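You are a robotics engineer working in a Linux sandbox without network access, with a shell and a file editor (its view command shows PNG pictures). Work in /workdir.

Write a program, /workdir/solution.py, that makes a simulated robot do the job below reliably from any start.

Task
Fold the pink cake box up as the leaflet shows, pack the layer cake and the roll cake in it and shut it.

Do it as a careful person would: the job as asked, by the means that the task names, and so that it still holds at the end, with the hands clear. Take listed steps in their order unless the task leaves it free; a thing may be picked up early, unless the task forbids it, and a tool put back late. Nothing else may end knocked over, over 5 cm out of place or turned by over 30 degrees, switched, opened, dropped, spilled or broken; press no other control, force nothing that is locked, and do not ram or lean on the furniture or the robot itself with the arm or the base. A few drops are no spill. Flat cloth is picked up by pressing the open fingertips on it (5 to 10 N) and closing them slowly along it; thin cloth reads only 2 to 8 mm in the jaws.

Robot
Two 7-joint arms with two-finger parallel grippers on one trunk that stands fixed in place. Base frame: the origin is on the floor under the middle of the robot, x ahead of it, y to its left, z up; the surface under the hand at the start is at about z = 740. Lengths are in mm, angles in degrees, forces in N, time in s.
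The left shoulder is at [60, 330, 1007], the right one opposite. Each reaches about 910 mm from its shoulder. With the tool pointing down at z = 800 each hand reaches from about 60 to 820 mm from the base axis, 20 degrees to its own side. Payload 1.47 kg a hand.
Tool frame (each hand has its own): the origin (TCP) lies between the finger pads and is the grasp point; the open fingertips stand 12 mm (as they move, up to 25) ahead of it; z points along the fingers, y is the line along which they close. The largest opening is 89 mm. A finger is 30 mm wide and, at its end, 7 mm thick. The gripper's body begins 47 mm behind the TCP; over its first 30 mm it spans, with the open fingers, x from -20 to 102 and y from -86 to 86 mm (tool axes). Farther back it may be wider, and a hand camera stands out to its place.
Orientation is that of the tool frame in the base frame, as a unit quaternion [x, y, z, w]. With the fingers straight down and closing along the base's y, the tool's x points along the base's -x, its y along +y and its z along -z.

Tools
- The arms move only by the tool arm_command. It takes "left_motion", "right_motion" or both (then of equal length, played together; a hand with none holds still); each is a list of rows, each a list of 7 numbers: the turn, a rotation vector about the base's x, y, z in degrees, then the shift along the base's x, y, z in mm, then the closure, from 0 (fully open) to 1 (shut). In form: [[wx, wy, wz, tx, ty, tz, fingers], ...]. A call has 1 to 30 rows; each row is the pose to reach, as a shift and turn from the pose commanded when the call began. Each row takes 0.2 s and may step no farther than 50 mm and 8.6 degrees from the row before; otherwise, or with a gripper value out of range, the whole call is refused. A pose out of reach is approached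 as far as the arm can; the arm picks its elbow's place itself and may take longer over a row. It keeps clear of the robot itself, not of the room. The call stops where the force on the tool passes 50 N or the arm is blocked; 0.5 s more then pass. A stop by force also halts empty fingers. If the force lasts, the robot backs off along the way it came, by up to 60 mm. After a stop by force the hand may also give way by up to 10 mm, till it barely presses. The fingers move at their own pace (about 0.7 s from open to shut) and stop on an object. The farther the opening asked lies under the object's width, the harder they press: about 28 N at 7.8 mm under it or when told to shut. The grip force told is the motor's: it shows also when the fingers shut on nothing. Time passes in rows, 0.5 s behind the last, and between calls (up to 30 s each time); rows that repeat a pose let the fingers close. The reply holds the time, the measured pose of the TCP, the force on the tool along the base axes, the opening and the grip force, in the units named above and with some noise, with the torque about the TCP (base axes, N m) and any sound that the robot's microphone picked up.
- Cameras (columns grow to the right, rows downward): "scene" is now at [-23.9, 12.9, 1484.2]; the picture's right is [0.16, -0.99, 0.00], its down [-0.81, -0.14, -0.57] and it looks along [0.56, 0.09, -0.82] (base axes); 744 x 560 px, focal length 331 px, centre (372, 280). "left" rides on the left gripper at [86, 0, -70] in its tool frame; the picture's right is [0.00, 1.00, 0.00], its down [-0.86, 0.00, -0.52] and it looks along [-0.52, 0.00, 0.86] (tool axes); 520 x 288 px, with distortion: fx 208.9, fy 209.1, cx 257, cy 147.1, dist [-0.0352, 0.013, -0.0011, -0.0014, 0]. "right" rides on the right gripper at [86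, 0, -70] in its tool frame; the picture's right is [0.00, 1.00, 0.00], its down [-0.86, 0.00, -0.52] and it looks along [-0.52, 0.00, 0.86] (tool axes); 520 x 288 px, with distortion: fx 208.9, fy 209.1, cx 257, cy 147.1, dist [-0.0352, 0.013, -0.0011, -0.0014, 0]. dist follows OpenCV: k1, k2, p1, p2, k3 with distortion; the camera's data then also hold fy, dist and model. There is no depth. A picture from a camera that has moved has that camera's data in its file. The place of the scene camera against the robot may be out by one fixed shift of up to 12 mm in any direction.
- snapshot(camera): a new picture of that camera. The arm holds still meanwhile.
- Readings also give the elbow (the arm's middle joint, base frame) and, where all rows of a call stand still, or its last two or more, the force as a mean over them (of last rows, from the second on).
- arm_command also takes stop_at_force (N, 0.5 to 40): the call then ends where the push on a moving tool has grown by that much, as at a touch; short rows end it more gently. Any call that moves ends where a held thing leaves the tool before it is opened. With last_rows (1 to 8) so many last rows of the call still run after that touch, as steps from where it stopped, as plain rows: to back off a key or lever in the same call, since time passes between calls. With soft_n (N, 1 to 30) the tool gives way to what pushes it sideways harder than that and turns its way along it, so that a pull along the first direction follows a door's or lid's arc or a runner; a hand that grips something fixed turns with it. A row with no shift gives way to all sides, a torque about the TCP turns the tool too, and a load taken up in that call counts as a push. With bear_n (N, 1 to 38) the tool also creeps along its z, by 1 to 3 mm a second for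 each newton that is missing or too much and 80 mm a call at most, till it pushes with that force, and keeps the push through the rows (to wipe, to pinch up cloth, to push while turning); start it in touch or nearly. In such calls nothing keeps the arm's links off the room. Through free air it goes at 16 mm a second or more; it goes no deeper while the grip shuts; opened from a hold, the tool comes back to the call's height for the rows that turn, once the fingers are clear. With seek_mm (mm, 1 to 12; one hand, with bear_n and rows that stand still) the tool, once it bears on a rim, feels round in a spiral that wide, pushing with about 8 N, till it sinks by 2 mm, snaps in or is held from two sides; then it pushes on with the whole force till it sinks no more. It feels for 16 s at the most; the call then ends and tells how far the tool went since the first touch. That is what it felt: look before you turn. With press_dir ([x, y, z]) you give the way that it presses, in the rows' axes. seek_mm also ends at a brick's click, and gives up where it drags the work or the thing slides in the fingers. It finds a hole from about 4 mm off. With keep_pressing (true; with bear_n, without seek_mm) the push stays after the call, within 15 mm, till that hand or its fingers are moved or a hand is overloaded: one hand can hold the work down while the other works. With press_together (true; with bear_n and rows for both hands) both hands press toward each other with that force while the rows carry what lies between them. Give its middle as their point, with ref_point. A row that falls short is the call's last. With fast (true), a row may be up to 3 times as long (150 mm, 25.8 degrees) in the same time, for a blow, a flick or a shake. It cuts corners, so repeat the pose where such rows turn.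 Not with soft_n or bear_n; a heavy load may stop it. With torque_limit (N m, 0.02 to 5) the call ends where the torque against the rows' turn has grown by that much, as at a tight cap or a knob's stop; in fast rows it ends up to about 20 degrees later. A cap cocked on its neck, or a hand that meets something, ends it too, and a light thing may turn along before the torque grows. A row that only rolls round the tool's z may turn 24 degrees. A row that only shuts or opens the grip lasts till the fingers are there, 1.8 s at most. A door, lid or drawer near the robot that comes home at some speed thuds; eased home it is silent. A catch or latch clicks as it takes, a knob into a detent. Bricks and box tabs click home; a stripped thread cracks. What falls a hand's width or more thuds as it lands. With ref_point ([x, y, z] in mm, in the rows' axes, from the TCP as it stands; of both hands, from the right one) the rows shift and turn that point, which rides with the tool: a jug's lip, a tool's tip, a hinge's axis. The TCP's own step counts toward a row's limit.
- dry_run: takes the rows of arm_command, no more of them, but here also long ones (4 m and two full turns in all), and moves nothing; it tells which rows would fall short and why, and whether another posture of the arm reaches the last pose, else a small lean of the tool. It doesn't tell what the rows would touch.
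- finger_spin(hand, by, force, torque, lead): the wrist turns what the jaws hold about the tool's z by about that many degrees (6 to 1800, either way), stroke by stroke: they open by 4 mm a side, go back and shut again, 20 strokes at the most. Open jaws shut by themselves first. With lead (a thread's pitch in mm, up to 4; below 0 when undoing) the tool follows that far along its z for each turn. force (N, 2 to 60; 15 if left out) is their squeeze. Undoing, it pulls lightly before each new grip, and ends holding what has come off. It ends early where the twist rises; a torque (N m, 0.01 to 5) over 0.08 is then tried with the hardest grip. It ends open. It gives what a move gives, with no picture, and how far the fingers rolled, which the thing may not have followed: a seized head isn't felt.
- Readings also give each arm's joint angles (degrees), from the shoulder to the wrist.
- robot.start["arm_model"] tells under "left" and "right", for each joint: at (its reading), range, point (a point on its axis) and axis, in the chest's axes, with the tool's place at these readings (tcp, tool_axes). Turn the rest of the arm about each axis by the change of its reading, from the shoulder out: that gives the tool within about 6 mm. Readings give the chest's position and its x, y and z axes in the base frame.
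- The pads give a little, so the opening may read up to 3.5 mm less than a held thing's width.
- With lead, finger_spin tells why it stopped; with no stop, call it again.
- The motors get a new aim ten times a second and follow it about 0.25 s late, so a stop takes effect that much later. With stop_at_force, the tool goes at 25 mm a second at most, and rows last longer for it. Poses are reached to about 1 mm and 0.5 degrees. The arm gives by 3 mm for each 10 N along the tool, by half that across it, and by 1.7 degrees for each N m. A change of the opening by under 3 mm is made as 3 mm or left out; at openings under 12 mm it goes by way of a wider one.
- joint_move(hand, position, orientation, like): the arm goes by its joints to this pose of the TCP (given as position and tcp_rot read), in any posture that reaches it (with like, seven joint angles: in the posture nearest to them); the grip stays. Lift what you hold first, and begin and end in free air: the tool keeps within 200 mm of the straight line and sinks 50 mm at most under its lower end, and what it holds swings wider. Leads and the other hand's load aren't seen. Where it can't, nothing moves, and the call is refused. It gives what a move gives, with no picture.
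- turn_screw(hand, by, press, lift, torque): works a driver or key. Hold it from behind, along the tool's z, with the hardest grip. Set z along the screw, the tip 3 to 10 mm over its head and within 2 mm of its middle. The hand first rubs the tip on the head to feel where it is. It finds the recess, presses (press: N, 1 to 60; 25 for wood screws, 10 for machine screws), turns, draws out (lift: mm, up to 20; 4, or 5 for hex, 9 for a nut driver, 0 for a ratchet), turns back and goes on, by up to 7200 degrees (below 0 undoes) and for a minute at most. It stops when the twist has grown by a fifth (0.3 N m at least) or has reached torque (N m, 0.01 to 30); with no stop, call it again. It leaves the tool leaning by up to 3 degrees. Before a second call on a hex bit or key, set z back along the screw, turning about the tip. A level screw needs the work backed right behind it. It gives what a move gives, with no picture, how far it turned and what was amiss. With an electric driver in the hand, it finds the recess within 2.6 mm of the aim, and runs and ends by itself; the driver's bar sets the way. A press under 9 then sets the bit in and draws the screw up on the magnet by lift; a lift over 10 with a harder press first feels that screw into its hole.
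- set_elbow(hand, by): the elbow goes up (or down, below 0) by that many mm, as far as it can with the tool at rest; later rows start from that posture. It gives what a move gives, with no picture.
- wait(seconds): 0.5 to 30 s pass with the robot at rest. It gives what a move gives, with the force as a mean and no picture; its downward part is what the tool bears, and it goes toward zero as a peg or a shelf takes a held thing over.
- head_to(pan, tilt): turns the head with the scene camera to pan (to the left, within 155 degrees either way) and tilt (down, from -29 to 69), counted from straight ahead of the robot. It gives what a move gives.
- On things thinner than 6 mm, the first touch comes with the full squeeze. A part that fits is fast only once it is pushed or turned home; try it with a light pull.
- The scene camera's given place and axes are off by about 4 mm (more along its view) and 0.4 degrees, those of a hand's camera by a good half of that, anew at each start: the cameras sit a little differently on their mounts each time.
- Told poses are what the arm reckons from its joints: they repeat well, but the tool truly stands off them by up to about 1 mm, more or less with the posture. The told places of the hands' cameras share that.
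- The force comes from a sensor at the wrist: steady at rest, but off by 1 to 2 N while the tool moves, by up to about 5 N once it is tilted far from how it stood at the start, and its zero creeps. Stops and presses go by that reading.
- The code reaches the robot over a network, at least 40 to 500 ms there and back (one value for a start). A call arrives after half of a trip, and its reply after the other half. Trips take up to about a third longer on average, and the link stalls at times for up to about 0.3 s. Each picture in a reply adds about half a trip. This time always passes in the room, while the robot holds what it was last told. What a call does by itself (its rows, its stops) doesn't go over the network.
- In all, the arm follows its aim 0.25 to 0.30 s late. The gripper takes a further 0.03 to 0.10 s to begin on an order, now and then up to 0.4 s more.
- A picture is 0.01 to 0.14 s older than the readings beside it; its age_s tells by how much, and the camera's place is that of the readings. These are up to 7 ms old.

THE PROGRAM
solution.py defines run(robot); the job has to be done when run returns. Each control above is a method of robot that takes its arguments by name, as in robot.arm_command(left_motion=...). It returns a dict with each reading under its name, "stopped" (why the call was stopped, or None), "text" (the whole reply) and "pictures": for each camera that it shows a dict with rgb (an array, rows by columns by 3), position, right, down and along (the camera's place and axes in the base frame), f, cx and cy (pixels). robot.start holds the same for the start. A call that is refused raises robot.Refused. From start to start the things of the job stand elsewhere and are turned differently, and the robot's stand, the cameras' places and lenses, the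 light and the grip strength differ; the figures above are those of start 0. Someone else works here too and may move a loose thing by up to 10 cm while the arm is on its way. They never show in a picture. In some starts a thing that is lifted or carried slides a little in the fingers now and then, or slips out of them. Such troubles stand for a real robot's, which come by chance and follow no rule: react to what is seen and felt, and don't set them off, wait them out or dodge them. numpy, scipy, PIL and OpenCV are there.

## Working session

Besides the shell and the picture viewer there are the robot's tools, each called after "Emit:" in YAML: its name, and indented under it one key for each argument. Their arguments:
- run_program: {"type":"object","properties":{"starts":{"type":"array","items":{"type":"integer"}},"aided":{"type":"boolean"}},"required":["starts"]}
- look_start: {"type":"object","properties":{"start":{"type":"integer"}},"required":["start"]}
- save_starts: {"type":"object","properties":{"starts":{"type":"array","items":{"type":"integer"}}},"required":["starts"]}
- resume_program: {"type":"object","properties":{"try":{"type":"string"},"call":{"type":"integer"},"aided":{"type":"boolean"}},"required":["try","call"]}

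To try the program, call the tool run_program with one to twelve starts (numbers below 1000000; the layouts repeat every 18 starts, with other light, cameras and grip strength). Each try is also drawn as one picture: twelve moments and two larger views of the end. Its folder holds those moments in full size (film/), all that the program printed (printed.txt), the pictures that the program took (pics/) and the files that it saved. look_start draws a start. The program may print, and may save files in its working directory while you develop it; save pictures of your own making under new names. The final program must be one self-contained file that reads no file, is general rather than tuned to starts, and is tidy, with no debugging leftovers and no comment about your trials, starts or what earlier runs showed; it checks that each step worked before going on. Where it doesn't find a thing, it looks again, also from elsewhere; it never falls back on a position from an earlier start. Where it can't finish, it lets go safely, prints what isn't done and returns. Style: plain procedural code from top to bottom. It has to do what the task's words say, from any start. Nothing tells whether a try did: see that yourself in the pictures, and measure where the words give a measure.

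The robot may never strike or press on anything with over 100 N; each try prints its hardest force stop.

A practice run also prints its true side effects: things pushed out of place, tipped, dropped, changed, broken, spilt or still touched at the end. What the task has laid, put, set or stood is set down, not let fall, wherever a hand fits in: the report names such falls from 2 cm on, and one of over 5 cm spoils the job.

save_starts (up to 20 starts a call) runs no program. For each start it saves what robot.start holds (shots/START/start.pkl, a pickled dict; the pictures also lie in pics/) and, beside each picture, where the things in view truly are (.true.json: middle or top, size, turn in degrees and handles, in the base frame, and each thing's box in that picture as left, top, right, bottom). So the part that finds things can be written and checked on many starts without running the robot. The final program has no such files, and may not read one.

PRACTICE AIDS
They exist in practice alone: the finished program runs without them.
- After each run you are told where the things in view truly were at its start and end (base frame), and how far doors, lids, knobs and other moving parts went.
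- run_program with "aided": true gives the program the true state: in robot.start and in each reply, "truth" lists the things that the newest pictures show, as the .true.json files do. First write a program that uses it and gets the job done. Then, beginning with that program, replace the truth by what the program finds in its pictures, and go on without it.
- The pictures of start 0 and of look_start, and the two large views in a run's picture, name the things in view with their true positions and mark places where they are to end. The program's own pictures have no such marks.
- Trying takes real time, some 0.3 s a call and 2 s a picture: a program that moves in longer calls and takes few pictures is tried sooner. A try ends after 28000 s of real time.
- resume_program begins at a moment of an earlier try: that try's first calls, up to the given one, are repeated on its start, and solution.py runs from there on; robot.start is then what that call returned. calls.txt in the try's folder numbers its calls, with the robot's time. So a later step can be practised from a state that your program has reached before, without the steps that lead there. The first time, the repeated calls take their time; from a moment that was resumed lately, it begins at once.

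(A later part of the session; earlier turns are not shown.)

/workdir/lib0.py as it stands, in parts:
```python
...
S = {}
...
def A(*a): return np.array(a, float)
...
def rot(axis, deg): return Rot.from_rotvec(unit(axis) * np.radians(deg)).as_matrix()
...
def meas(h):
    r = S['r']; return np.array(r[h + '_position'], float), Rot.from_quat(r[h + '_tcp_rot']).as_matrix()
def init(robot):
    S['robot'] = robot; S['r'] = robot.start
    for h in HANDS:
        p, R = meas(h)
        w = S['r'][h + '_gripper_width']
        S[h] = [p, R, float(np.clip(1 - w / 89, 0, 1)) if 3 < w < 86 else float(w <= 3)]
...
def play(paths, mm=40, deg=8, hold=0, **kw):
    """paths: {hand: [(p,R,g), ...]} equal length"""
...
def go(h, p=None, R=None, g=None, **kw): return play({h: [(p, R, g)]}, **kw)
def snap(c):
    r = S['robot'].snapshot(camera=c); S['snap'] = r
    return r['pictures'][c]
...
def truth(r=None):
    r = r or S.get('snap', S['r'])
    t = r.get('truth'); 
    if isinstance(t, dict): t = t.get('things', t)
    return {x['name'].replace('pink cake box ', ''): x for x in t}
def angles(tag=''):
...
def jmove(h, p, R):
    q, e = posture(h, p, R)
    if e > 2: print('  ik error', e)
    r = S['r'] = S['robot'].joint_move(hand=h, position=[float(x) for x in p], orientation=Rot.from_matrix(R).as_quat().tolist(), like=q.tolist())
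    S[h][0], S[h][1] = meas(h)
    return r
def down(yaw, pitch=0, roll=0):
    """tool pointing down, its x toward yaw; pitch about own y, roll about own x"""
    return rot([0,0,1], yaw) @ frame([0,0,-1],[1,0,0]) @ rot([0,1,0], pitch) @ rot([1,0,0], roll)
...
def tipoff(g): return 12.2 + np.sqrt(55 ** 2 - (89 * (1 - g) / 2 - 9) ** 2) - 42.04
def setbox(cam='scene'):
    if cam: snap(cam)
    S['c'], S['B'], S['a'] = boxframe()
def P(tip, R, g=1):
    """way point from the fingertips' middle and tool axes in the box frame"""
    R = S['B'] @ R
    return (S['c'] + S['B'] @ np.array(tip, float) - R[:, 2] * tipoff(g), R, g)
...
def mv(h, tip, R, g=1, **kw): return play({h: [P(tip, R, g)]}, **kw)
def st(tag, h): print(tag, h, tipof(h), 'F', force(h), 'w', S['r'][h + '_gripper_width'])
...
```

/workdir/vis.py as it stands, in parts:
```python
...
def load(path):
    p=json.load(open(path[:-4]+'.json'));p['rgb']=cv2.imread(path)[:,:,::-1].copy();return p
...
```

```bash
cd /workdir; cat >> lib0.py <<'EOF'
HAND = {1: 'left', -1: 'right'}
EDGES = {(434,80):301,(550,-13):413}
def things(tag=''):
    snap('scene'); T = truth()
    print(tag, {k: (v['centre'], v['yaw']) for k, v in T.items() if 'board' in k or k in ('layer cake', 'roll cake')})
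EOF
python3 - <<'EOF'
import json
E=[301,413,276,350,407,293,353,333,279,244,287,250,284,287,347,259,353,353]
d={}
for s in range(18):
    t=json.load(open(f'/workdir/shots/{s}/pics/000_scene.true.json'))['things']
    b=[x for x in t if x['name']=='pink cake box'][0]
    d[(int(b['centre'][0]),int(b['centre'][1]))]=E[s]
    print(s,b['centre'],b['yaw']+90,b['centre'][0]-E[s])
s=open('/workdir/lib0.py').read().replace('EDGES = {(434,80):301,(550,-13):413}','EDGES = '+repr(d))
open('/workdir/lib0.py','w').write(s)
EOF
cat > e10.py <<'EOF'
def drag(h, goal, n=8):
    for k in range(n):
        setbox(h); c, a = S['c'], S['a']
        d = goal - c[:2]; print('drag', c, a, d)
        if np.linalg.norm(d) < 8 and abs(a) < 4: return
        d = np.r_[d, 0]; da = -a
        grip = A(70, 0, 0)
        end = c + d + grip; start = c + S['B'] @ grip
        f = min(2.0, 130 / max(np.linalg.norm(end - start), 1), 40 / max(abs(da), 1))
        mv(h, grip + A(0, 0, 12), down(0), 0)
        mv(h, grip + A(0, 0, -5), down(0), 0, stop_at_force=3)
        p, R, _ = S[h]
        play({h: [(p - A(0, 0, 1.5), R, 0), (p - A(0, 0, 1.5) + (end - start) * f, rot([0, 0, 1], da * f) @ R, 0)]}, mm=12, deg=4); st('  end', h)
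        go(h, S[h][0] + A(0, 0, 25))
def run(robot):
    init(robot); setbox(); things()
    edge = min(EDGES.items(), key=lambda kv: np.hypot(kv[0][0] - S['c'][0], kv[0][1] - S['c'][1]))[1]
    h = 'right' if S['a'] > 0 else 'left'
    jmove(h, *P((70, 0, 150), down(0), 0)[:2])
    drag(h, A(edge + 18, 30))
    things()
EOF
cat lib0.py e10.py > solution.py
```

```text
0 [434.0, 80.0, 741.0] -30.0 133.0
1 [550.0, -13.0, 741.0] -2.0 137.0
2 [411.0, 98.0, 741.0] 30.0 135.0
3 [489.0, 102.0, 741.0] 35.0 139.0
4 [562.0, -28.0, 741.0] -18.0 155.0
5 [459.0, 7.0, 741.0] -9.0 166.0
6 [547.0, 90.0, 741.0] -16.0 194.0
7 [517.0, -22.0, 741.0] -35.0 184.0
8 [504.0, -22.0, 741.0] -21.0 225.0
9 [377.0, 116.0, 741.0] 9.0 133.0
10 [459.0, -34.0, 741.0] 26.0 172.0
11 [448.0, -61.0, 741.0] 32.0 198.0
12 [494.0, 118.0, 741.0] -19.0 210.0
13 [447.0, -61.0, 741.0] -20.0 160.0
14 [516.0, -43.0, 741.0] 10.0 169.0
15 [395.0, -30.0, 741.0] 11.0 136.0
16 [539.0, 96.0, 741.0] 32.0 186.0
17 [503.0, 43.0, 741.0] -29.0 150.0
```

Emit:
run_program:
  starts: [1,2,7,13]
  aided: true

```text
start 1: the program ran to its end; ended at 24 s after 20 calls; force stops 0; side effects: none; picture: runs/014_start1/film.png
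truly, at the start (base frame, mm): pink cake box middle [550.0, -13.0, 741.0], turned -92.0 degrees; layer cake middle [731.0, 365.0, 769.0], turned -19.0 degrees; pink cake box inside top [554.0, -13.0, 742.0], turned -92.0 degrees; roll cake middle [679.0, -310.0, 769.0], turned -159.0 degrees
truly, at the end (base frame, mm): pink cake box middle [433.0, 26.0, 741.0], turned -90.0 degrees; layer cake middle [731.0, 365.0, 769.0], turned -19.0 degrees; pink cake box inside top [437.0, 26.0, 742.0], turned -90.0 degrees; roll cake middle [679.0, -310.0, 769.0], turned -159.0 degrees; pink cake box back wall middle [526.0, 25.0, 741.0], turned to 0.0 degrees (shut 90.0, open 0.0); pink cake box left back ear middle [525.0, 147.0, 741.0], turned to 0.0 degrees (shut 90.0, open 0.0); pink cake box left outer wall middle [434.0, 151.0, 741.0], turned to 0.0 degrees (shut 90.0, open 0.0); pink cake box lid middle [617.0, 25.0, 741.0], turned to -0.0 degrees (shut 90.0, open 0.0); pink cake box front wall middle [341.0, 27.0, 741.0], turned to 0.2 degrees (shut 90.0, open 0.0); pink cake box left wall top middle [434.0, 182.0, 741.0], turned to 0.0 degrees (shut 90.0, open 0.0); pink cake box right back ear middle [523.0, -96.0, 741.0], turned to 0.3 degrees (shut 90.0, open 0.0); pink cake box right outer wall middle [432.0, -99.0, 741.0], turned to 0.0 degrees (shut 90.0, open 0.0); pink cake box left lid wing middle [620.0, 134.0, 741.0], turned to 0.2 degrees (shut 90.0, open 0.0); pink cake box left front ear middle [343.0, 148.0, 741.0], turned to 0.0 degrees (shut 90.0, open 0.0); pink cake box left inner wall middle [434.0, 213.0, 741.0], turned to 0.0 degrees (shut 90.0, open 0.0); pink cake box right wall top middle [432.0, -130.0, 741.0], turned to -0.0 degrees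 (shut 90.0, open 0.0)
truly, parts that move: pink cake box back wall turns from 90 (shut) to 0 (open) degrees: -0 at the start, -0 to -0 on the way, 0 at the end; pink cake box lid turns from 90 (shut) to 0 (open) degrees: 0 at the start, 0 to 0 on the way, -0 at the end; pink cake box left back ear turns from 90 (shut) to 0 (open) degrees: 0 at the start, 0 to 0 on the way, 0 at the end; pink cake box right back ear turns from 90 (shut) to 0 (open) degrees: 0 at the start, 0 to 0.3 on the way, 0.3 at the end; pink cake box left outer wall turns from 90 (shut) to 0 (open) degrees: 0 at the start, 0 to 0.1 on the way, 0 at the end; pink cake box right outer wall turns from 90 (shut) to 0 (open) degrees: 0 at the start, 0 to 0 on the way, 0 at the end; pink cake box left lid wing turns from 90 (shut) to 0 (open) degrees: 0 at the start, 0 to 0.2 on the way, 0.2 at the end; pink cake box right lid wing turns from 90 (shut) to 0 (open) degrees: 0 at the start, 0 to 0.2 on the way, 0.2 at the end
 {'layer cake': ([731.0, 365.0, 769.0], -19.0), 'roll cake': ([679.0, -310.0, 769.0], -159.0)}
drag [550. -13. 740.] -2.0 [-119.   43.]
  end left [-52.5  42.    1.6] F [ 2.1 -0.   5. ] w 89.3
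drag [493.   0. 740.] 0.0 [-62.  30.]
  end left [-47.3  56.7   1.9] F [1.4 0.  2.8] w 88.8
drag [449.  17. 740.] -1.0 [-18.  13.]
  end left [33.3 28.8  1.9] F [ 0.8 -0.5  3.3] w 89.3
drag [433.  26. 740.] 0.0 [-2.  4.]
 {'layer cake': ([731.0, 365.0, 769.0], -19.0), 'roll cake': ([679.0, -310.0, 769.0], -159.0)}

start 2: the program ran to its end; ended at 67 s after 44 calls; force stops 0; side effects: none; picture: runs/014_start2/film.png
truly, at the start (base frame, mm): pink cake box middle [411.0, 98.0, 741.0], turned -60.0 degrees; layer cake middle [604.0, 328.0, 771.0], turned 33.0 degrees; pink cake box inside top [414.0, 100.0, 742.0], turned -60.0 degrees; roll cake middle [608.0, -270.0, 769.0], turned -143.0 degrees; pink cake box left lid wing middle [516.0, 287.0, 741.0], turned to -0.0 degrees (shut 90.0, open 0.0); black work board middle [604.0, 328.0, 748.0], turned 33.0 degrees; pink cake box left back ear middle [428.0, 249.0, 741.0], turned to 0.0 degrees (shut 90.0, open 0.0); pink cake box lid middle [570.0, 191.0, 741.0], turned to -0.1 degrees (shut 90.0, open 0.0); pink cake box tuck flap middle [646.0, 236.0, 741.0], turned to -0.1 degrees (shut 90.0, open 0.0); pink cake box back wall middle [491.0, 145.0, 741.0], turned to 0.0 degrees (shut 90.0, open 0.0); pink cake box left wall top middle [332.0, 233.0, 741.0], turned to 0.0 degrees (shut 90.0, open 0.0); pink cake box left outer wall middle [348.0, 206.0, 741.0], turned to 0.0 degrees (shut 90.0, open 0.0); pink cake box left inner wall middle [316.0, 259.0, 741.0], turned to 0.0 degrees (shut 90.0, open 0.0); pink cake box right lid wing middle [627.0, 98.0, 741.0], turned to 0.0 degrees (shut 90.0, open 0.0); pink cake box left front ear middle [271.0, 157.0, 741.0], turned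 to 0.0 degrees (shut 90.0, open 0.0); pink cake box right back ear middle [551.0, 39.0, 741.0], turned to -0.0 degrees (shut 90.0, open 0.0)
truly, at the end (base frame, mm): pink cake box middle [410.0, 97.0, 741.0], turned -60.0 degrees; layer cake middle [603.0, 327.0, 771.0], turned 33.0 degrees; pink cake box inside top [413.0, 99.0, 742.0], turned -60.0 degrees; pink cake box front wall middle [330.0, 51.0, 741.0], turned to 0.0 degrees (shut 90.0, open 0.0); pink cake box right front ear middle [392.0, -54.0, 741.0], turned to 0.0 degrees (shut 90.0, open 0.0); pink cake box right outer wall middle [473.0, -11.0, 741.0], turned to 0.0 degrees (shut 90.0, open 0.0); pink cake box right wall top middle [488.0, -38.0, 741.0], turned to -0.0 degrees (shut 90.0, open 0.0); pink cake box back wall middle [490.0, 144.0, 741.0], turned to 0.0 degrees (shut 90.0, open 0.0); pink cake box left front ear middle [270.0, 156.0, 741.0], turned to 0.0 degrees (shut 90.0, open 0.0); pink cake box right inner wall middle [504.0, -64.0, 741.0], turned to -0.0 degrees (shut 90.0, open 0.0); pink cake box left outer wall middle [347.0, 205.0, 741.0], turned to 0.0 degrees (shut 90.0, open 0.0); pink cake box right back ear middle [550.0, 38.0, 741.0], turned to 0.0 degrees (shut 90.0, open 0.0); pink cake box left wall top middle [331.0, 232.0, 741.0], turned to 0.0 degrees (shut 90.0, open 0.0); pink cake box left back ear middle [427.0, 248.0, 741.0], turned to 0.0 degrees (shut 90.0, open 0.0); pink cake box left inner wall middle [315.0, 259.0, 741.0], turned to 0.0 degrees (shut 90.0, open 0.0); pink cake box lid middle [568.0, 190.0, 741.0], turned to -0.1 degrees (shut 90.0, open 0.0)
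truly, parts that move: pink cake box left lid wing turns from 90 (shut) to 0 (open) degrees: -0 at the start, -0 to -0 on the way, -0 at the end; pink cake box left back ear turns from 90 (shut) to 0 (open) degrees: 0 at the start, 0 to 0 on the way, 0 at the end; pink cake box lid turns from 90 (shut) to 0 (open) degrees: -0.1 at the start, -0.1 to -0 on the way, -0.1 at the end; pink cake box tuck flap turns from 90 (shut) to 0 (open) degrees: -0.1 at the start, -0.1 to -0.1 on the way, -0.1 at the end; pink cake box back wall turns from 90 (shut) to 0 (open) degrees: 0 at the start, 0 to 0.1 on the way, 0 at the end; pink cake box left wall top turns from 90 (shut) to 0 (open) degrees: 0 at the start, 0 to 0 on the way, 0 at the end; pink cake box left outer wall turns from 90 (shut) to 0 (open) degrees: 0 at the start, 0 to 0 on the way, 0 at the end; pink cake box left inner wall turns from 90 (shut) to 0 (open) degrees: 0 at the start, 0 to 0 on the way, 0 at the end
 {'layer cake': ([604.0, 328.0, 771.0], 33.0), 'roll cake': ([608.0, -270.0, 769.0], -143.0), 'black work board': ([604.0, 328.0, 748.0], 33.0)}
drag [411.  98. 740.] 30.0 [-117.  -68.]
  end right [-56.1 -31.4   1.9] F [ 1.3 -0.1  3.5] w 89.1
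drag [411.  98. 740.] 30.0 [-117.  -68.]
  end right [-56.9 -31.    1.7] F [ 1.3 -0.2  2.9] w 89.1
drag [410.  98. 740.] 30.0 [-116.  -68.]
  end right [-56.  -31.1   1.8] F [ 1.4 -0.1  2.4] w 89.1
drag [410.  98. 740.] 30.0 [-116.  -68.]
  end right [-56.6 -31.1   2. ] F [1.3 0.2 3.2] w 89.1
drag [410.  98. 740.] 30.0 [-116.  -68.]
  end right [-55.7 -31.7   1.7] F [ 2.4 -0.2  4. ] w 89.1
drag [410.  98. 740.] 30.0 [-116.  -68.]
  end right [-56.  -31.8   1.9] F [2.3 0.5 3.9] w 89.1
drag [410.  97. 740.] 30.0 [-116.  -67.]
  end right [-56.7 -31.2   1.9] F [2.5 0.6 4. ] w 89.1
drag [410.  97. 740.] 30.0 [-116.  -67.]
  end right [-55.7 -31.    1.7] F [1.7 0.5 3.3] w 89.1
 {'layer cake': ([603.0, 327.0, 771.0], 33.0)}

start 7: the program ran to its end; ended at 58 s after 44 calls; force stops 0; side effects: none; picture: runs/014_start7/film.png
truly, at the start (base frame, mm): pink cake box middle [517.0, -22.0, 741.0], turned -125.0 degrees; layer cake middle [707.0, 318.0, 769.0], turned -7.0 degrees; pink cake box inside top [521.0, -24.0, 742.0], turned -125.0 degrees; roll cake middle [695.0, -264.0, 771.0], turned -152.0 degrees; bread plate middle [520.0, -1050.0, 795.0], turned 0.0 degrees; noodle dough middle [749.0, -1021.0, 799.0], turned 0.0 degrees; dough plate middle [750.0, -1020.0, 795.0], turned 0.0 degrees
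truly, at the end (base frame, mm): pink cake box middle [397.0, 12.0, 741.0], turned -106.0 degrees; layer cake middle [707.0, 318.0, 769.0], turned -7.0 degrees; pink cake box inside top [401.0, 11.0, 742.0], turned -106.0 degrees; roll cake middle [646.0, -163.0, 771.0], turned -126.0 degrees; pink cake box front wall middle [308.0, 37.0, 741.0], turned to 0.0 degrees (shut 90.0, open 0.0); pink cake box left outer wall middle [431.0, 132.0, 741.0], turned to 0.0 degrees (shut 90.0, open 0.0); pink cake box left front ear middle [343.0, 154.0, 741.0], turned to 0.1 degrees (shut 90.0, open 0.0); pink cake box left wall top middle [440.0, 162.0, 741.0], turned to 0.0 degrees (shut 90.0, open 0.0); pink cake box back wall middle [486.0, -14.0, 741.0], turned to -0.0 degrees (shut 90.0, open 0.0); pink cake box left inner wall middle [449.0, 192.0, 741.0], turned to 0.0 degrees (shut 90.0, open 0.0); pink cake box right outer wall middle [363.0, -108.0, 741.0], turned to 0.0 degrees (shut 90.0, open 0.0); pink cake box right front ear middle [276.0, -80.0, 741.0], turned to 0.0 degrees (shut 90.0, open 0.0); pink cake box right wall top middle [354.0, -138.0, 741.0], turned to 0.0 degrees (shut 90.0, open 0.0); pink cake box right back ear middle [451.0, -130.0, 741.0], turned to 0.2 degrees (shut 90.0, open 0.0); pink cake box lid middle [574.0, -39.0, 741.0], turned to -0.0 degrees (shut 90.0, open 0.0); pink cake box left lid wing middle [606.0, 66.0, 741.0], turned to 0.0 degrees (shut 90.0, open 0.0)
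truly, parts that move: pink cake box back wall turns from 90 (shut) to 0 (open) degrees: 0 at the start, 0 to 0 on the way, -0 at the end; pink cake box lid turns from 90 (shut) to 0 (open) degrees: -0.1 at the start, -0.1 to -0 on the way, -0 at the end; pink cake box right back ear turns from 90 (shut) to 0 (open) degrees: 0 at the start, 0 to 0.2 on the way, 0.2 at the end; pink cake box left back ear turns from 90 (shut) to 0 (open) degrees: -0 at the start, -0 to 0.2 on the way, 0.1 at the end; pink cake box right outer wall turns from 90 (shut) to 0 (open) degrees: 0.1 at the start, 0 to 0.1 on the way, 0 at the end; pink cake box left outer wall turns from 90 (shut) to 0 (open) degrees: -0 at the start, -0 to 0.1 on the way, 0 at the end; pink cake box right lid wing turns from 90 (shut) to 0 (open) degrees: 0 at the start, 0 to 0 on the way, 0 at the end; pink cake box left lid wing turns from 90 (shut) to 0 (open) degrees: -0 at the start, -0 to -0 on the way, 0 at the end
 {'layer cake': ([707.0, 318.0, 769.0], -7.0), 'roll cake': ([695.0, -264.0, 771.0], -152.0)}
drag [517. -22. 740.] -35.0 [-166.   52.]
  end left [-59.8  -8.2   2.4] F [1.2 0.1 3.4] w 88.8
drag [470.  -8. 740.] -26.0 [-119.   38.]
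  end left [-58.7  12.6   2.4] F [2.5 0.  4.6] w 89.3
drag [439.   0. 740.] -22.0 [-88.  30.]
  end left [-57.2  27.5   2.6] F [ 2.2 -0.6  2.7] w 89.3
drag [436.   0. 740.] -21.0 [-85.  30.]
  end left [-55.6  29.8   2.5] F [ 2.1 -0.6  3.5] w 88.8
drag [424.   3. 740.] -20.0 [-73.  27.]
  end left [-54.5  36.1   2.4] F [ 2.5 -1.2  4.5] w 89.3
drag [402.  11. 740.] -16.0 [-51.  19.]
  end left [-44.9  47.4   2.3] F [ 1.5 -0.7  3.5] w 89.3
drag [399.  11. 740.] -16.0 [-48.  19.]
  end left [-37.8  49.    2.2] F [ 2.3 -1.2  4.6] w 89.3
drag [398.  12. 740.] -16.0 [-47.  18.]
  end left [-34.8  47.1   2.4] F [ 1.2 -1.3  2.6] w 88.8
 {'layer cake': ([707.0, 318.0, 769.0], -7.0), 'roll cake': ([646.0, -163.0, 771.0], -126.0)}

start 13: the program ran to its end; ended at 61 s after 44 calls; force stops 0; side effects: none; picture: runs/014_start13/film.png
truly, at the start (base frame, mm): pink cake box middle [447.0, -61.0, 741.0], turned -110.0 degrees; layer cake middle [680.0, 242.0, 769.0], turned -165.0 degrees; pink cake box inside top [451.0, -63.0, 742.0], turned -110.0 degrees; roll cake middle [637.0, -284.0, 771.0], turned 15.0 degrees; black work board middle [680.0, 242.0, 746.0], turned -165.0 degrees; pink cake box left inner wall middle [511.0, 115.0, 741.0], turned to -0.0 degrees (shut 90.0, open 0.0); pink cake box left wall top middle [501.0, 86.0, 741.0], turned to -0.0 degrees (shut 90.0, open 0.0); pink cake box left outer wall middle [490.0, 56.0, 741.0], turned to 0.1 degrees (shut 90.0, open 0.0); pink cake box right outer wall middle [404.0, -179.0, 741.0], turned to -0.0 degrees (shut 90.0, open 0.0); pink cake box right wall top middle [394.0, -208.0, 741.0], turned to 0.0 degrees (shut 90.0, open 0.0); pink cake box left back ear middle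 [574.0, 22.0, 741.0], turned to -0.0 degrees (shut 90.0, open 0.0); pink cake box right inner wall middle [383.0, -237.0, 741.0], turned to 0.0 degrees (shut 90.0, open 0.0); pink cake box right back ear middle [491.0, -207.0, 741.0], turned to -0.0 degrees (shut 90.0, open 0.0); pink cake box right front ear middle [320.0, -144.0, 741.0], turned to -0.0 degrees (shut 90.0, open 0.0); pink cake box left front ear middle [403.0, 84.0, 741.0], turned to 0.0 degrees (shut 90.0, open 0.0); pink cake box back wall middle [534.0, -93.0, 741.0], turned to 0.0 degrees (shut 90.0, open 0.0)
truly, at the end (base frame, mm): pink cake box middle [402.0, -44.0, 741.0], turned -103.0 degrees; layer cake middle [680.0, 242.0, 769.0], turned -165.0 degrees; pink cake box inside top [406.0, -44.0, 742.0], turned -103.0 degrees; roll cake middle [618.0, -249.0, 771.0], turned 7.0 degrees; pink cake box left outer wall middle [430.0, 78.0, 741.0], turned to -0.0 degrees (shut 90.0, open 0.0); pink cake box left front ear middle [340.0, 95.0, 741.0], turned to 0.1 degrees (shut 90.0, open 0.0); pink cake box front wall middle [312.0, -24.0, 741.0], turned to 0.1 degrees (shut 90.0, open 0.0); pink cake box left wall top middle [436.0, 109.0, 741.0], turned to 0.0 degrees (shut 90.0, open 0.0); pink cake box left inner wall middle [443.0, 139.0, 741.0], turned to -0.0 degrees (shut 90.0, open 0.0); pink cake box left back ear middle [518.0, 55.0, 741.0], turned to 0.0 degrees (shut 90.0, open 0.0); pink cake box back wall middle [493.0, -64.0, 741.0], turned to 0.1 degrees (shut 90.0, open 0.0); pink cake box right front ear middle [287.0, -143.0, 741.0], turned to 0.0 degrees (shut 90.0, open 0.0); pink cake box right outer wall middle [375.0, -166.0, 741.0], turned to 0.0 degrees (shut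 90.0, open 0.0); pink cake box right wall top middle [369.0, -196.0, 741.0], turned to 0.0 degrees (shut 90.0, open 0.0); pink cake box right back ear middle [465.0, -182.0, 741.0], turned to 0.0 degrees (shut 90.0, open 0.0); pink cake box left lid wing middle [608.0, 23.0, 741.0], turned to 0.0 degrees (shut 90.0, open 0.0)
truly, parts that move: pink cake box left inner wall turns from 90 (shut) to 0 (open) degrees: -0 at the start, -0 to -0 on the way, -0 at the end; pink cake box left wall top turns from 90 (shut) to 0 (open) degrees: -0 at the start, -0 to -0 on the way, 0 at the end; pink cake box left outer wall turns from 90 (shut) to 0 (open) degrees: 0.1 at the start, 0 to 0.1 on the way, -0 at the end; pink cake box right outer wall turns from 90 (shut) to 0 (open) degrees: -0 at the start, -0 to -0 on the way, 0 at the end; pink cake box right wall top turns from 90 (shut) to 0 (open) degrees: 0 at the start, 0 to 0 on the way, 0 at the end; pink cake box left back ear turns from 90 (shut) to 0 (open) degrees: -0 at the start, -0 to -0 on the way, 0 at the end; pink cake box right inner wall turns from 90 (shut) to 0 (open) degrees: 0 at the start, 0 to 0 on the way, 0 at the end; pink cake box right back ear turns from 90 (shut) to 0 (open) degrees: -0 at the start, -0 to -0 on the way, 0 at the end
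 {'layer cake': ([680.0, 242.0, 769.0], -165.0), 'roll cake': ([637.0, -284.0, 771.0], 15.0), 'black work board': ([680.0, 242.0, 746.0], -165.0)}
drag [447. -61. 740.] -20.0 [-142.   91.]
  end left [-52.4  43.8   1.8] F [ 1.3 -0.8  5.5] w 89.2
drag [439. -58. 740.] -19.0 [-134.   88.]
  end left [-50.8  46.9   1.8] F [ 1.8 -0.7  3.5] w 89.2
drag [433. -56. 740.] -17.0 [-128.   86.]
  end left [-49.5  52.2   1.9] F [ 1.9 -0.9  3.8] w 89.2
drag [425. -53. 740.] -16.0 [-120.   83.]
  end left [-48.4  54.8   2. ] F [ 1.6 -0.8  3.6] w 89.2
drag [419. -50. 740.] -15.0 [-114.   80.]
  end left [-46.9  58.2   1.8] F [ 1.8 -1.1  3.6] w 89.2
drag [415. -49. 740.] -14.0 [-110.   79.]
  end left [-45.4  61.2   1.9] F [ 1.2 -0.6  2.9] w 89.2
drag [410. -47. 740.] -14.0 [-105.   77.]
  end left [-44.   62.    1.8] F [ 2.3 -1.4  4.3] w 89.2
drag [406. -45. 740.] -13.0 [-101.   75.]
  end left [-43.8  63.9   1.8] F [ 1.1 -0.5  3. ] w 89.2
 {'layer cake': ([680.0, 242.0, 769.0], -165.0), 'roll cake': ([618.0, -249.0, 771.0], 7.0)}
```

```bash
cd /workdir; cat > e10.py <<'EOF'
OUTL = A([-121.5,0],[-121.5,95],[-118,128],[-104,153.5],[-61,153.5],[-58.5,215.5],[58.5,215.5],[61,153.5],[104,153.5],[118,128],[121.5,88],[129,105],[143,119],[160,130],[176,137.5],[224,137.5],[242,88],[280,84],[293,77],[299,62],[299,0])
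OUTL = np.vstack([OUTL, OUTL[::-1] * [1, -1]])
def board(cake, grow=0):
    return (tuple(map(float, cake[:2])), (180 + 2 * grow, 100 + 2 * grow), float(cake[2]))
def covered(cake, grow=3):
    pts = cv2.boxPoints(board(cake, grow)); t = np.linspace(0, 1, 20)[:, None]
    rim = np.vstack([pts[i] + t * (pts[i - 1] - pts[i]) for i in range(4)])
    out = (OUTL @ S['B'][:2, :2].T + S['c'][:2]).astype(np.float32)
    return any(cv2.pointPolygonTest(out, (float(p[0]), float(p[1])), False) > 0 for p in rim)
def fence(h, cake, d):
    n = A(-d[1], d[0]); Rb = rot([0, 0, 1], cake[2])[:2, :2]; ends = []
    for e in (-28, 28):
        o = Rb.T @ (n * e); w = Rb.T @ d
        t = min((np.sign(w[i]) * (110, 70)[i] - o[i]) / w[i] for i in range(2) if abs(w[i]) > 1e-6)
        ends.append(cake[:2] + n * e + d * t)
    m = (ends[0] + ends[1]) / 2; y = ends[1] - ends[0]
    g = float(np.clip(1 - (np.linalg.norm(y) - 7) / 89, 0, 1))
    x = A(y[1], -y[0]); x *= -np.sign(x @ d)
    R = down(np.degrees(np.arctan2(x[1], x[0])))
    jmove(h, A(*m, 860), R)
    play({h: [(A(*m, 800), R, g), (A(*m, 745 + tipoff(g)), R, g)]})
def stroke(h, move, turn, at, n):
    mv(h, (*at, 12), down(0), 0)
    mv(h, (*at, -5), down(0), 0, stop_at_force=3)
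    p, R, _ = S[h]; p = p - A(0, 0, n * 0.3)
    play({h: [(p, R, 0), (p, R, 0), (p + A(*move, 0), rot([0, 0, 1], turn) @ R, 0)]}, mm=12, deg=4); st('  end', h)
    go(h, meas(h)[0] + A(0, 0, 25))
def run(robot):
    init(robot); setbox(); things(); T = truth()
    edge = min(EDGES.items(), key=lambda kv: np.hypot(kv[0][0] - S['c'][0], kv[0][1] - S['c'][1]))[1]
    cakes = {1: A(*T['layer cake']['centre'][:2], T['layer cake']['yaw']), -1: A(*T['roll cake']['centre'][:2], T['roll cake']['yaw'])}
    s = 1 if S['a'] > 0 else -1
    h = HAND[-s]
    jmove(h, *P((30, -s * 30, 150), down(0), 0)[:2])
    if covered(cakes[s]):
        d = -S['B'][:2, 0]; a0 = S['a']
        fence(HAND[s], cakes[s], d)
        for k in range(6):
            stroke(h, d * 90, 0, (40, -s * 30), 25)
            setbox(h); print(S['c'], S['a']); things()
            if not covered(cakes[s]): break
    things()
EOF
cat lib0.py e10.py > solution.py
```

```text
(no output)
```

Emit:
run_program:
  starts: [2,7,13]
  aided: true

```text
start 2: the program ran to its end; ended at 56 s after 42 calls; force stops 0; side effects: layer board is still touched; picture: runs/015_start2/film.png
truly, at the start (base frame, mm): pink cake box middle [411.0, 98.0, 741.0], turned -60.0 degrees; layer cake middle [604.0, 328.0, 771.0], turned 33.0 degrees; pink cake box inside top [414.0, 100.0, 742.0], turned -60.0 degrees; roll cake middle [608.0, -270.0, 769.0], turned -143.0 degrees; pink cake box left lid wing middle [516.0, 287.0, 741.0], turned to -0.0 degrees (shut 90.0, open 0.0); black work board middle [604.0, 328.0, 748.0], turned 33.0 degrees; pink cake box left back ear middle [428.0, 249.0, 741.0], turned to 0.0 degrees (shut 90.0, open 0.0); pink cake box lid middle [570.0, 191.0, 741.0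], turned to -0.1 degrees (shut 90.0, open 0.0); pink cake box tuck flap middle [646.0, 236.0, 741.0], turned to -0.1 degrees (shut 90.0, open 0.0); pink cake box back wall middle [491.0, 145.0, 741.0], turned to 0.0 degrees (shut 90.0, open 0.0); pink cake box left wall top middle [332.0, 233.0, 741.0], turned to 0.0 degrees (shut 90.0, open 0.0); pink cake box left outer wall middle [348.0, 206.0, 741.0], turned to 0.0 degrees (shut 90.0, open 0.0); pink cake box left inner wall middle [316.0, 259.0, 741.0], turned to 0.0 degrees (shut 90.0, open 0.0); pink cake box right lid wing middle [627.0, 98.0, 741.0], turned to 0.0 degrees (shut 90.0, open 0.0); pink cake box left front ear middle [271.0, 157.0, 741.0], turned to 0.0 degrees (shut 90.0, open 0.0); pink cake box right back ear middle [551.0, 39.0, 741.0], turned to -0.0 degrees (shut 90.0, open 0.0)
truly, at the end (base frame, mm): pink cake box middle [402.0, 95.0, 741.0], turned -61.0 degrees; layer cake middle [601.0, 323.0, 771.0], turned 33.0 degrees; pink cake box inside top [405.0, 97.0, 742.0], turned -61.0 degrees; pink cake box left lid wing middle [511.0, 281.0, 741.0], turned to -0.0 degrees (shut 90.0, open 0.0); pink cake box front wall middle [322.0, 50.0, 741.0], turned to 0.1 degrees (shut 90.0, open 0.0); pink cake box left back ear middle [422.0, 246.0, 741.0], turned to 0.0 degrees (shut 90.0, open 0.0); pink cake box right front ear middle [382.0, -56.0, 741.0], turned to 0.0 degrees (shut 90.0, open 0.0); pink cake box lid middle [562.0, 185.0, 741.0], turned to -0.1 degrees (shut 90.0, open 0.0); black work board middle [601.0, 322.0, 748.0], turned 33.0 degrees; pink cake box right outer wall middle [463.0, -14.0, 741.0], turned to 0.0 degrees (shut 90.0, open 0.0); pink cake box back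 wall middle [483.0, 140.0, 741.0], turned to 0.1 degrees (shut 90.0, open 0.0); pink cake box right wall top middle [479.0, -41.0, 741.0], turned to -0.0 degrees (shut 90.0, open 0.0); pink cake box tuck flap middle [639.0, 228.0, 741.0], turned to -0.1 degrees (shut 90.0, open 0.0); pink cake box left front ear middle [263.0, 156.0, 741.0], turned to 0.0 degrees (shut 90.0, open 0.0); pink cake box right inner wall middle [494.0, -68.0, 741.0], turned to -0.0 degrees (shut 90.0, open 0.0); pink cake box left outer wall middle [341.0, 204.0, 741.0], turned to 0.0 degrees (shut 90.0, open 0.0)
truly, parts that move: pink cake box left lid wing turns from 90 (shut) to 0 (open) degrees: -0 at the start, -0.1 to -0 on the way, -0 at the end; pink cake box left back ear turns from 90 (shut) to 0 (open) degrees: 0 at the start, 0 to 0 on the way, 0 at the end; pink cake box lid turns from 90 (shut) to 0 (open) degrees: -0.1 at the start, -0.1 to -0.1 on the way, -0.1 at the end; pink cake box tuck flap turns from 90 (shut) to 0 (open) degrees: -0.1 at the start, -0.1 to -0 on the way, -0.1 at the end; pink cake box back wall turns from 90 (shut) to 0 (open) degrees: 0 at the start, 0 to 0.1 on the way, 0.1 at the end; pink cake box left wall top turns from 90 (shut) to 0 (open) degrees: 0 at the start, 0 to 0 on the way, 0 at the end; pink cake box left outer wall turns from 90 (shut) to 0 (open) degrees: 0 at the start, 0 to 0 on the way, 0 at the end; pink cake box left inner wall turns from 90 (shut) to 0 (open) degrees: 0 at the start, 0 to 0 on the way, 0 at the end
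 {'layer cake': ([604.0, 328.0, 771.0], 33.0), 'roll cake': ([608.0, -270.0, 769.0], -143.0), 'black work board': ([604.0, 328.0, 748.0], 33.0)}
  end right [-45.1 -29.5   0.1] F [ 3.9 -0.5  6.8] w 90.4
   stopped: stopped in row 1 (right hand): the held thing left the tool; the commanded pose is now the measured one
[404.  96. 740.] 30.0
 {'layer cake': ([601.0, 323.0, 771.0], 32.0), 'black work board': ([601.0, 323.0, 748.0], 32.0)}
  end right [-44.9 -29.7  -0.1] F [ 4.4 -0.4  7.1] w 90.8
   stopped: stopped in row 1 (right hand): the held thing left the tool; the commanded pose is now the measured one
[404.  95. 740.] 30.0
 {'layer cake': ([601.0, 323.0, 771.0], 32.0), 'black work board': ([601.0, 323.0, 748.0], 33.0)}
  end right [-45.1 -30.1   0.1] F [ 4.2 -1.   7.5] w 90.8
   stopped: stopped in row 1 (right hand): the held thing left the tool; the commanded pose is now the measured one
[403.  95. 740.] 30.0
 {'layer cake': ([601.0, 323.0, 771.0], 33.0), 'black work board': ([601.0, 322.0, 748.0], 33.0)}
  end right [-45.6 -29.8   0. ] F [ 4.1 -1.   7.5] w 90.8
   stopped: stopped in row 1 (right hand): the held thing left the tool; the commanded pose is now the measured one
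[403.  95. 740.] 29.0
 {'layer cake': ([601.0, 323.0, 771.0], 33.0), 'black work board': ([601.0, 322.0, 748.0], 33.0)}
  end right [-45.4 -31.1   0.3] F [ 4.2 -0.4  7. ] w 90.4
   stopped: stopped in row 1 (right hand): the held thing left the tool; the commanded pose is now the measured one
[402.  95. 740.] 29.0
 {'layer cake': ([601.0, 323.0, 771.0], 33.0), 'black work board': ([601.0, 322.0, 748.0], 33.0)}
  end right [-45.3 -31.3   0.3] F [ 3.6 -0.6  7.1] w 90.4
   stopped: stopped in row 1 (right hand): the held thing left the tool; the commanded pose is now the measured one
[402.  95. 740.] 29.0
 {'layer cake': ([601.0, 322.0, 771.0], 33.0), 'black work board': ([601.0, 322.0, 748.0], 33.0)}
 {'layer cake': ([601.0, 322.0, 771.0], 33.0), 'black work board': ([601.0, 322.0, 748.0], 33.0)}

start 7: the program ran to its end; ended at 34 s after 30 calls; force stops 0; side effects: roll board is still touched; picture: runs/015_start7/film.png
truly, at the start (base frame, mm): pink cake box middle [517.0, -22.0, 741.0], turned -125.0 degrees; layer cake middle [707.0, 318.0, 769.0], turned -7.0 degrees; pink cake box inside top [521.0, -24.0, 742.0], turned -125.0 degrees; roll cake middle [695.0, -264.0, 771.0], turned -152.0 degrees; bread plate middle [520.0, -1050.0, 795.0], turned 0.0 degrees; noodle dough middle [749.0, -1021.0, 799.0], turned 0.0 degrees; dough plate middle [750.0, -1020.0, 795.0], turned 0.0 degrees
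truly, at the end (base frame, mm): pink cake box middle [453.0, 17.0, 741.0], turned -119.0 degrees; pink cake box inside top [456.0, 15.0, 742.0], turned -119.0 degrees; roll cake middle [692.0, -259.0, 769.0], turned -150.0 degrees; red work board middle [692.0, -259.0, 746.0], turned -150.0 degrees; pink cake box right lid wing middle [564.0, -169.0, 741.0], turned to 0.1 degrees (shut 90.0, open 0.0); pink cake box left outer wall middle [513.0, 127.0, 741.0], turned to 0.0 degrees (shut 90.0, open 0.0); pink cake box front wall middle [372.0, 61.0, 741.0], turned to 0.3 degrees (shut 90.0, open 0.0); pink cake box back wall middle [534.0, -28.0, 741.0], turned to -0.0 degrees (shut 90.0, open 0.0); pink cake box tuck flap middle [692.0, -114.0, 741.0], turned to -0.1 degrees (shut 90.0, open 0.0); pink cake box left wall top middle [528.0, 154.0, 741.0], turned to -0.0 degrees (shut 90.0, open 0.0); pink cake box left front ear middle [432.0, 167.0, 741.0], turned to 0.0 degrees (shut 90.0, open 0.0); pink cake box left back ear middle [591.0, 80.0, 741.0], turned to 0.0 degrees (shut 90.0, open 0.0); pink cake box lid middle [614.0, -71.0, 741.0], turned to 0.0 degrees (shut 90.0, open 0.0); pink cake box left inner wall middle [543.0, 181.0, 741.0], turned to -0.0 degrees (shut 90.0, open 0.0); pink cake box right outer wall middle [393.0, -93.0, 741.0], turned to -0.0 degrees (shut 90.0, open 0.0); pink cake box right back ear middle [474.0, -134.0, 741.0], turned to 0.3 degrees (shut 90.0, open 0.0)
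truly, parts that move: pink cake box back wall turns from 90 (shut) to 0 (open) degrees: 0 at the start, 0 to 0 on the way, -0 at the end; pink cake box left outer wall turns from 90 (shut) to 0 (open) degrees: -0 at the start, -0 to 0.1 on the way, 0 at the end; pink cake box left back ear turns from 90 (shut) to 0 (open) degrees: -0 at the start, -0 to -0 on the way, 0 at the end; pink cake box front wall turns from 90 (shut) to 0 (open) degrees: 0 at the start, 0 to 0.3 on the way, 0.3 at the end; pink cake box left wall top turns from 90 (shut) to 0 (open) degrees: -0 at the start, -0 to -0 on the way, -0 at the end; pink cake box left front ear turns from 90 (shut) to 0 (open) degrees: -0 at the start, -0 to -0 on the way, 0 at the end; pink cake box right outer wall turns from 90 (shut) to 0 (open) degrees: 0.1 at the start, 0 to 0.1 on the way, -0 at the end; pink cake box lid turns from 90 (shut) to 0 (open) degrees: -0.1 at the start, -0.1 to -0 on the way, 0 at the end
 {'layer cake': ([707.0, 318.0, 769.0], -7.0), 'roll cake': ([695.0, -264.0, 771.0], -152.0)}
  end left [-44.6  29.6   1.7] F [ 4.7 -0.   7.9] w 90.0
[506. -16. 740.] -33.0
 {'layer cake': ([707.0, 318.0, 769.0], -7.0), 'roll cake': ([692.0, -260.0, 771.0], -150.0), 'red work board': ([692.0, -259.0, 748.0], -150.0)}
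  end left [-44.4  33.    1.3] F [ 4.5 -0.9  7.7] w 90.0
[500. -13. 740.] -32.0
 {'layer cake': ([707.0, 318.0, 769.0], -7.0), 'roll cake': ([692.0, -260.0, 771.0], -150.0), 'red work board': ([692.0, -259.0, 747.0], -150.0)}
  end left [-43.9  34.6   1.8] F [ 4.6 -1.   7.9] w 89.5
[489.  -6. 740.] -31.0
 {'layer cake': ([707.0, 318.0, 769.0], -7.0), 'roll cake': ([692.0, -259.0, 771.0], -150.0), 'red work board': ([692.0, -259.0, 747.0], -150.0)}
  end left [-44.7  36.5   1.2] F [ 3.9 -0.3  8.5] w 90.5
   stopped: stopped in row 1 (left hand): the held thing left the tool; the commanded pose is now the measured one
[453.  17. 740.] -29.0
 {'roll cake': ([692.0, -259.0, 769.0], -150.0), 'red work board': ([692.0, -259.0, 746.0], -150.0)}
 {'roll cake': ([692.0, -259.0, 769.0], -150.0), 'red work board': ([692.0, -259.0, 746.0], -150.0)}

start 13: the program ran to its end; ended at 23 s after 18 calls; force stops 0; side effects: roll board is still touched; picture: runs/015_start13/film.png
truly, at the start (base frame, mm): pink cake box middle [447.0, -61.0, 741.0], turned -110.0 degrees; layer cake middle [680.0, 242.0, 769.0], turned -165.0 degrees; pink cake box inside top [451.0, -63.0, 742.0], turned -110.0 degrees; roll cake middle [637.0, -284.0, 771.0], turned 15.0 degrees; black work board middle [680.0, 242.0, 746.0], turned -165.0 degrees; pink cake box left inner wall middle [511.0, 115.0, 741.0], turned to -0.0 degrees (shut 90.0, open 0.0); pink cake box left wall top middle [501.0, 86.0, 741.0], turned to -0.0 degrees (shut 90.0, open 0.0); pink cake box left outer wall middle [490.0, 56.0, 741.0], turned to 0.1 degrees (shut 90.0, open 0.0); pink cake box right outer wall middle [404.0, -179.0, 741.0], turned to -0.0 degrees (shut 90.0, open 0.0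); pink cake box right wall top middle [394.0, -208.0, 741.0], turned to 0.0 degrees (shut 90.0, open 0.0); pink cake box left back ear middle [574.0, 22.0, 741.0], turned to -0.0 degrees (shut 90.0, open 0.0); pink cake box right inner wall middle [383.0, -237.0, 741.0], turned to 0.0 degrees (shut 90.0, open 0.0); pink cake box right back ear middle [491.0, -207.0, 741.0], turned to -0.0 degrees (shut 90.0, open 0.0); pink cake box right front ear middle [320.0, -144.0, 741.0], turned to -0.0 degrees (shut 90.0, open 0.0); pink cake box left front ear middle [403.0, 84.0, 741.0], turned to 0.0 degrees (shut 90.0, open 0.0); pink cake box back wall middle [534.0, -93.0, 741.0], turned to 0.0 degrees (shut 90.0, open 0.0)
truly, at the end (base frame, mm): pink cake box middle [358.0, -41.0, 741.0], turned -104.0 degrees; layer cake middle [680.0, 242.0, 769.0], turned -165.0 degrees; pink cake box inside top [362.0, -41.0, 742.0], turned -104.0 degrees; roll cake middle [634.0, -280.0, 769.0], turned 14.0 degrees; pink cake box right lid wing middle [513.0, -191.0, 741.0], turned to 0.2 degrees (shut 90.0, open 0.0); pink cake box back wall middle [448.0, -63.0, 741.0], turned to 0.0 degrees (shut 90.0, open 0.0); pink cake box left outer wall middle [388.0, 81.0, 741.0], turned to 0.0 degrees (shut 90.0, open 0.0); red work board middle [635.0, -281.0, 746.0], turned 14.0 degrees; pink cake box front wall middle [269.0, -19.0, 741.0], turned to 0.2 degrees (shut 90.0, open 0.0); pink cake box left back ear middle [476.0, 56.0, 741.0], turned to 0.1 degrees (shut 90.0, open 0.0); pink cake box left wall top middle [396.0, 111.0, 741.0], turned to -0.0 degrees (shut 90.0, open 0.0); pink cake box left front ear middle [299.0, 99.0, 741.0], turned to 0.0 degrees (shut 90.0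, open 0.0); pink cake box right back ear middle [418.0, -180.0, 741.0], turned to 0.0 degrees (shut 90.0, open 0.0); pink cake box left inner wall middle [403.0, 141.0, 741.0], turned to -0.0 degrees (shut 90.0, open 0.0); pink cake box right outer wall middle [329.0, -162.0, 741.0], turned to 0.0 degrees (shut 90.0, open 0.0); pink cake box tuck flap middle [623.0, -105.0, 741.0], turned to 0.1 degrees (shut 90.0, open 0.0)
truly, parts that move: pink cake box left inner wall turns from 90 (shut) to 0 (open) degrees: -0 at the start, -0 to -0 on the way, -0 at the end; pink cake box left wall top turns from 90 (shut) to 0 (open) degrees: -0 at the start, -0 to -0 on the way, -0 at the end; pink cake box left outer wall turns from 90 (shut) to 0 (open) degrees: 0.1 at the start, 0 to 0.1 on the way, 0 at the end; pink cake box right outer wall turns from 90 (shut) to 0 (open) degrees: -0 at the start, -0 to -0 on the way, 0 at the end; pink cake box right wall top turns from 90 (shut) to 0 (open) degrees: 0 at the start, 0 to 0 on the way, 0 at the end; pink cake box left back ear turns from 90 (shut) to 0 (open) degrees: -0 at the start, -0 to 0.1 on the way, 0.1 at the end; pink cake box right inner wall turns from 90 (shut) to 0 (open) degrees: 0 at the start, 0 to 0 on the way, 0 at the end; pink cake box right back ear turns from 90 (shut) to 0 (open) degrees: -0 at the start, -0 to -0 on the way, 0 at the end
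 {'layer cake': ([680.0, 242.0, 769.0], -165.0), 'roll cake': ([637.0, -284.0, 771.0], 15.0), 'black work board': ([680.0, 242.0, 746.0], -165.0)}
  end left [-45.   29.8   0. ] F [3.9 0.2 7. ] w 90.8
   stopped: stopped in row 1 (left hand): the held thing left the tool; the commanded pose is now the measured one
[414. -55. 740.] -16.0
 {'layer cake': ([680.0, 242.0, 769.0], -165.0), 'roll cake': ([634.0, -281.0, 770.0], 14.0), 'red work board': ([634.0, -281.0, 747.0], 14.0)}
  end left [-45.   35.2  -0.6] F [ 3.1 -0.7  7.9] w 90.8
   stopped: stopped in row 1 (left hand): the held thing left the tool; the commanded pose is now the measured one
[358. -41. 740.] -14.0
 {'layer cake': ([680.0, 242.0, 769.0], -165.0), 'roll cake': ([634.0, -280.0, 769.0], 14.0), 'red work board': ([635.0, -281.0, 746.0], 14.0)}
 {'layer cake': ([680.0, 242.0, 769.0], -165.0), 'roll cake': ([634.0, -280.0, 769.0], 14.0), 'red work board': ([635.0, -281.0, 746.0], 14.0)}
```

```bash
cd /workdir; python3 - <<'EOF'
s=open('e10.py').read()
a=s.index('def stroke'); b=s.index('def run')
s=s[:a]+'''def stroke(h, move, turn, at, n, g=0.15, mm=12):
    mv(h, (*at, 12), down(0), g)
    mv(h, (*at, -5), down(0), g, stop_at_force=3)
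    p, R, _ = S[h]
    play({h: [(p, R, g)] * 4 + [(p + A(*move, 0), rot([0, 0, 1], turn) @ R, g)]}, mm=mm, deg=4, bear_n=n); st('  end', h)
    go(h, meas(h)[0] + A(0, 0, 25))
'''+s[b:]
s=s.replace('''        for k in range(6):
            stroke(h, d * 90, 0, (40, -s * 30), 25)
            setbox(h); print(S['c'], S['a']); things()''','''        for n, g, mm in ((30, 0.15, 12), (30, 0.15, 4), (30, 0.15, 40), (30, 1, 12), (36, 1, 40), (15, 1, 40)):
            stroke(h, d * 90, 0, (40, -s * 30), n, g, mm)
            setbox(h); print(n, g, mm, S['c'], S['a'])''')
open('e10.py','w').write(s)
EOF
cat lib0.py e10.py > solution.py
```

```text
(no output)
```

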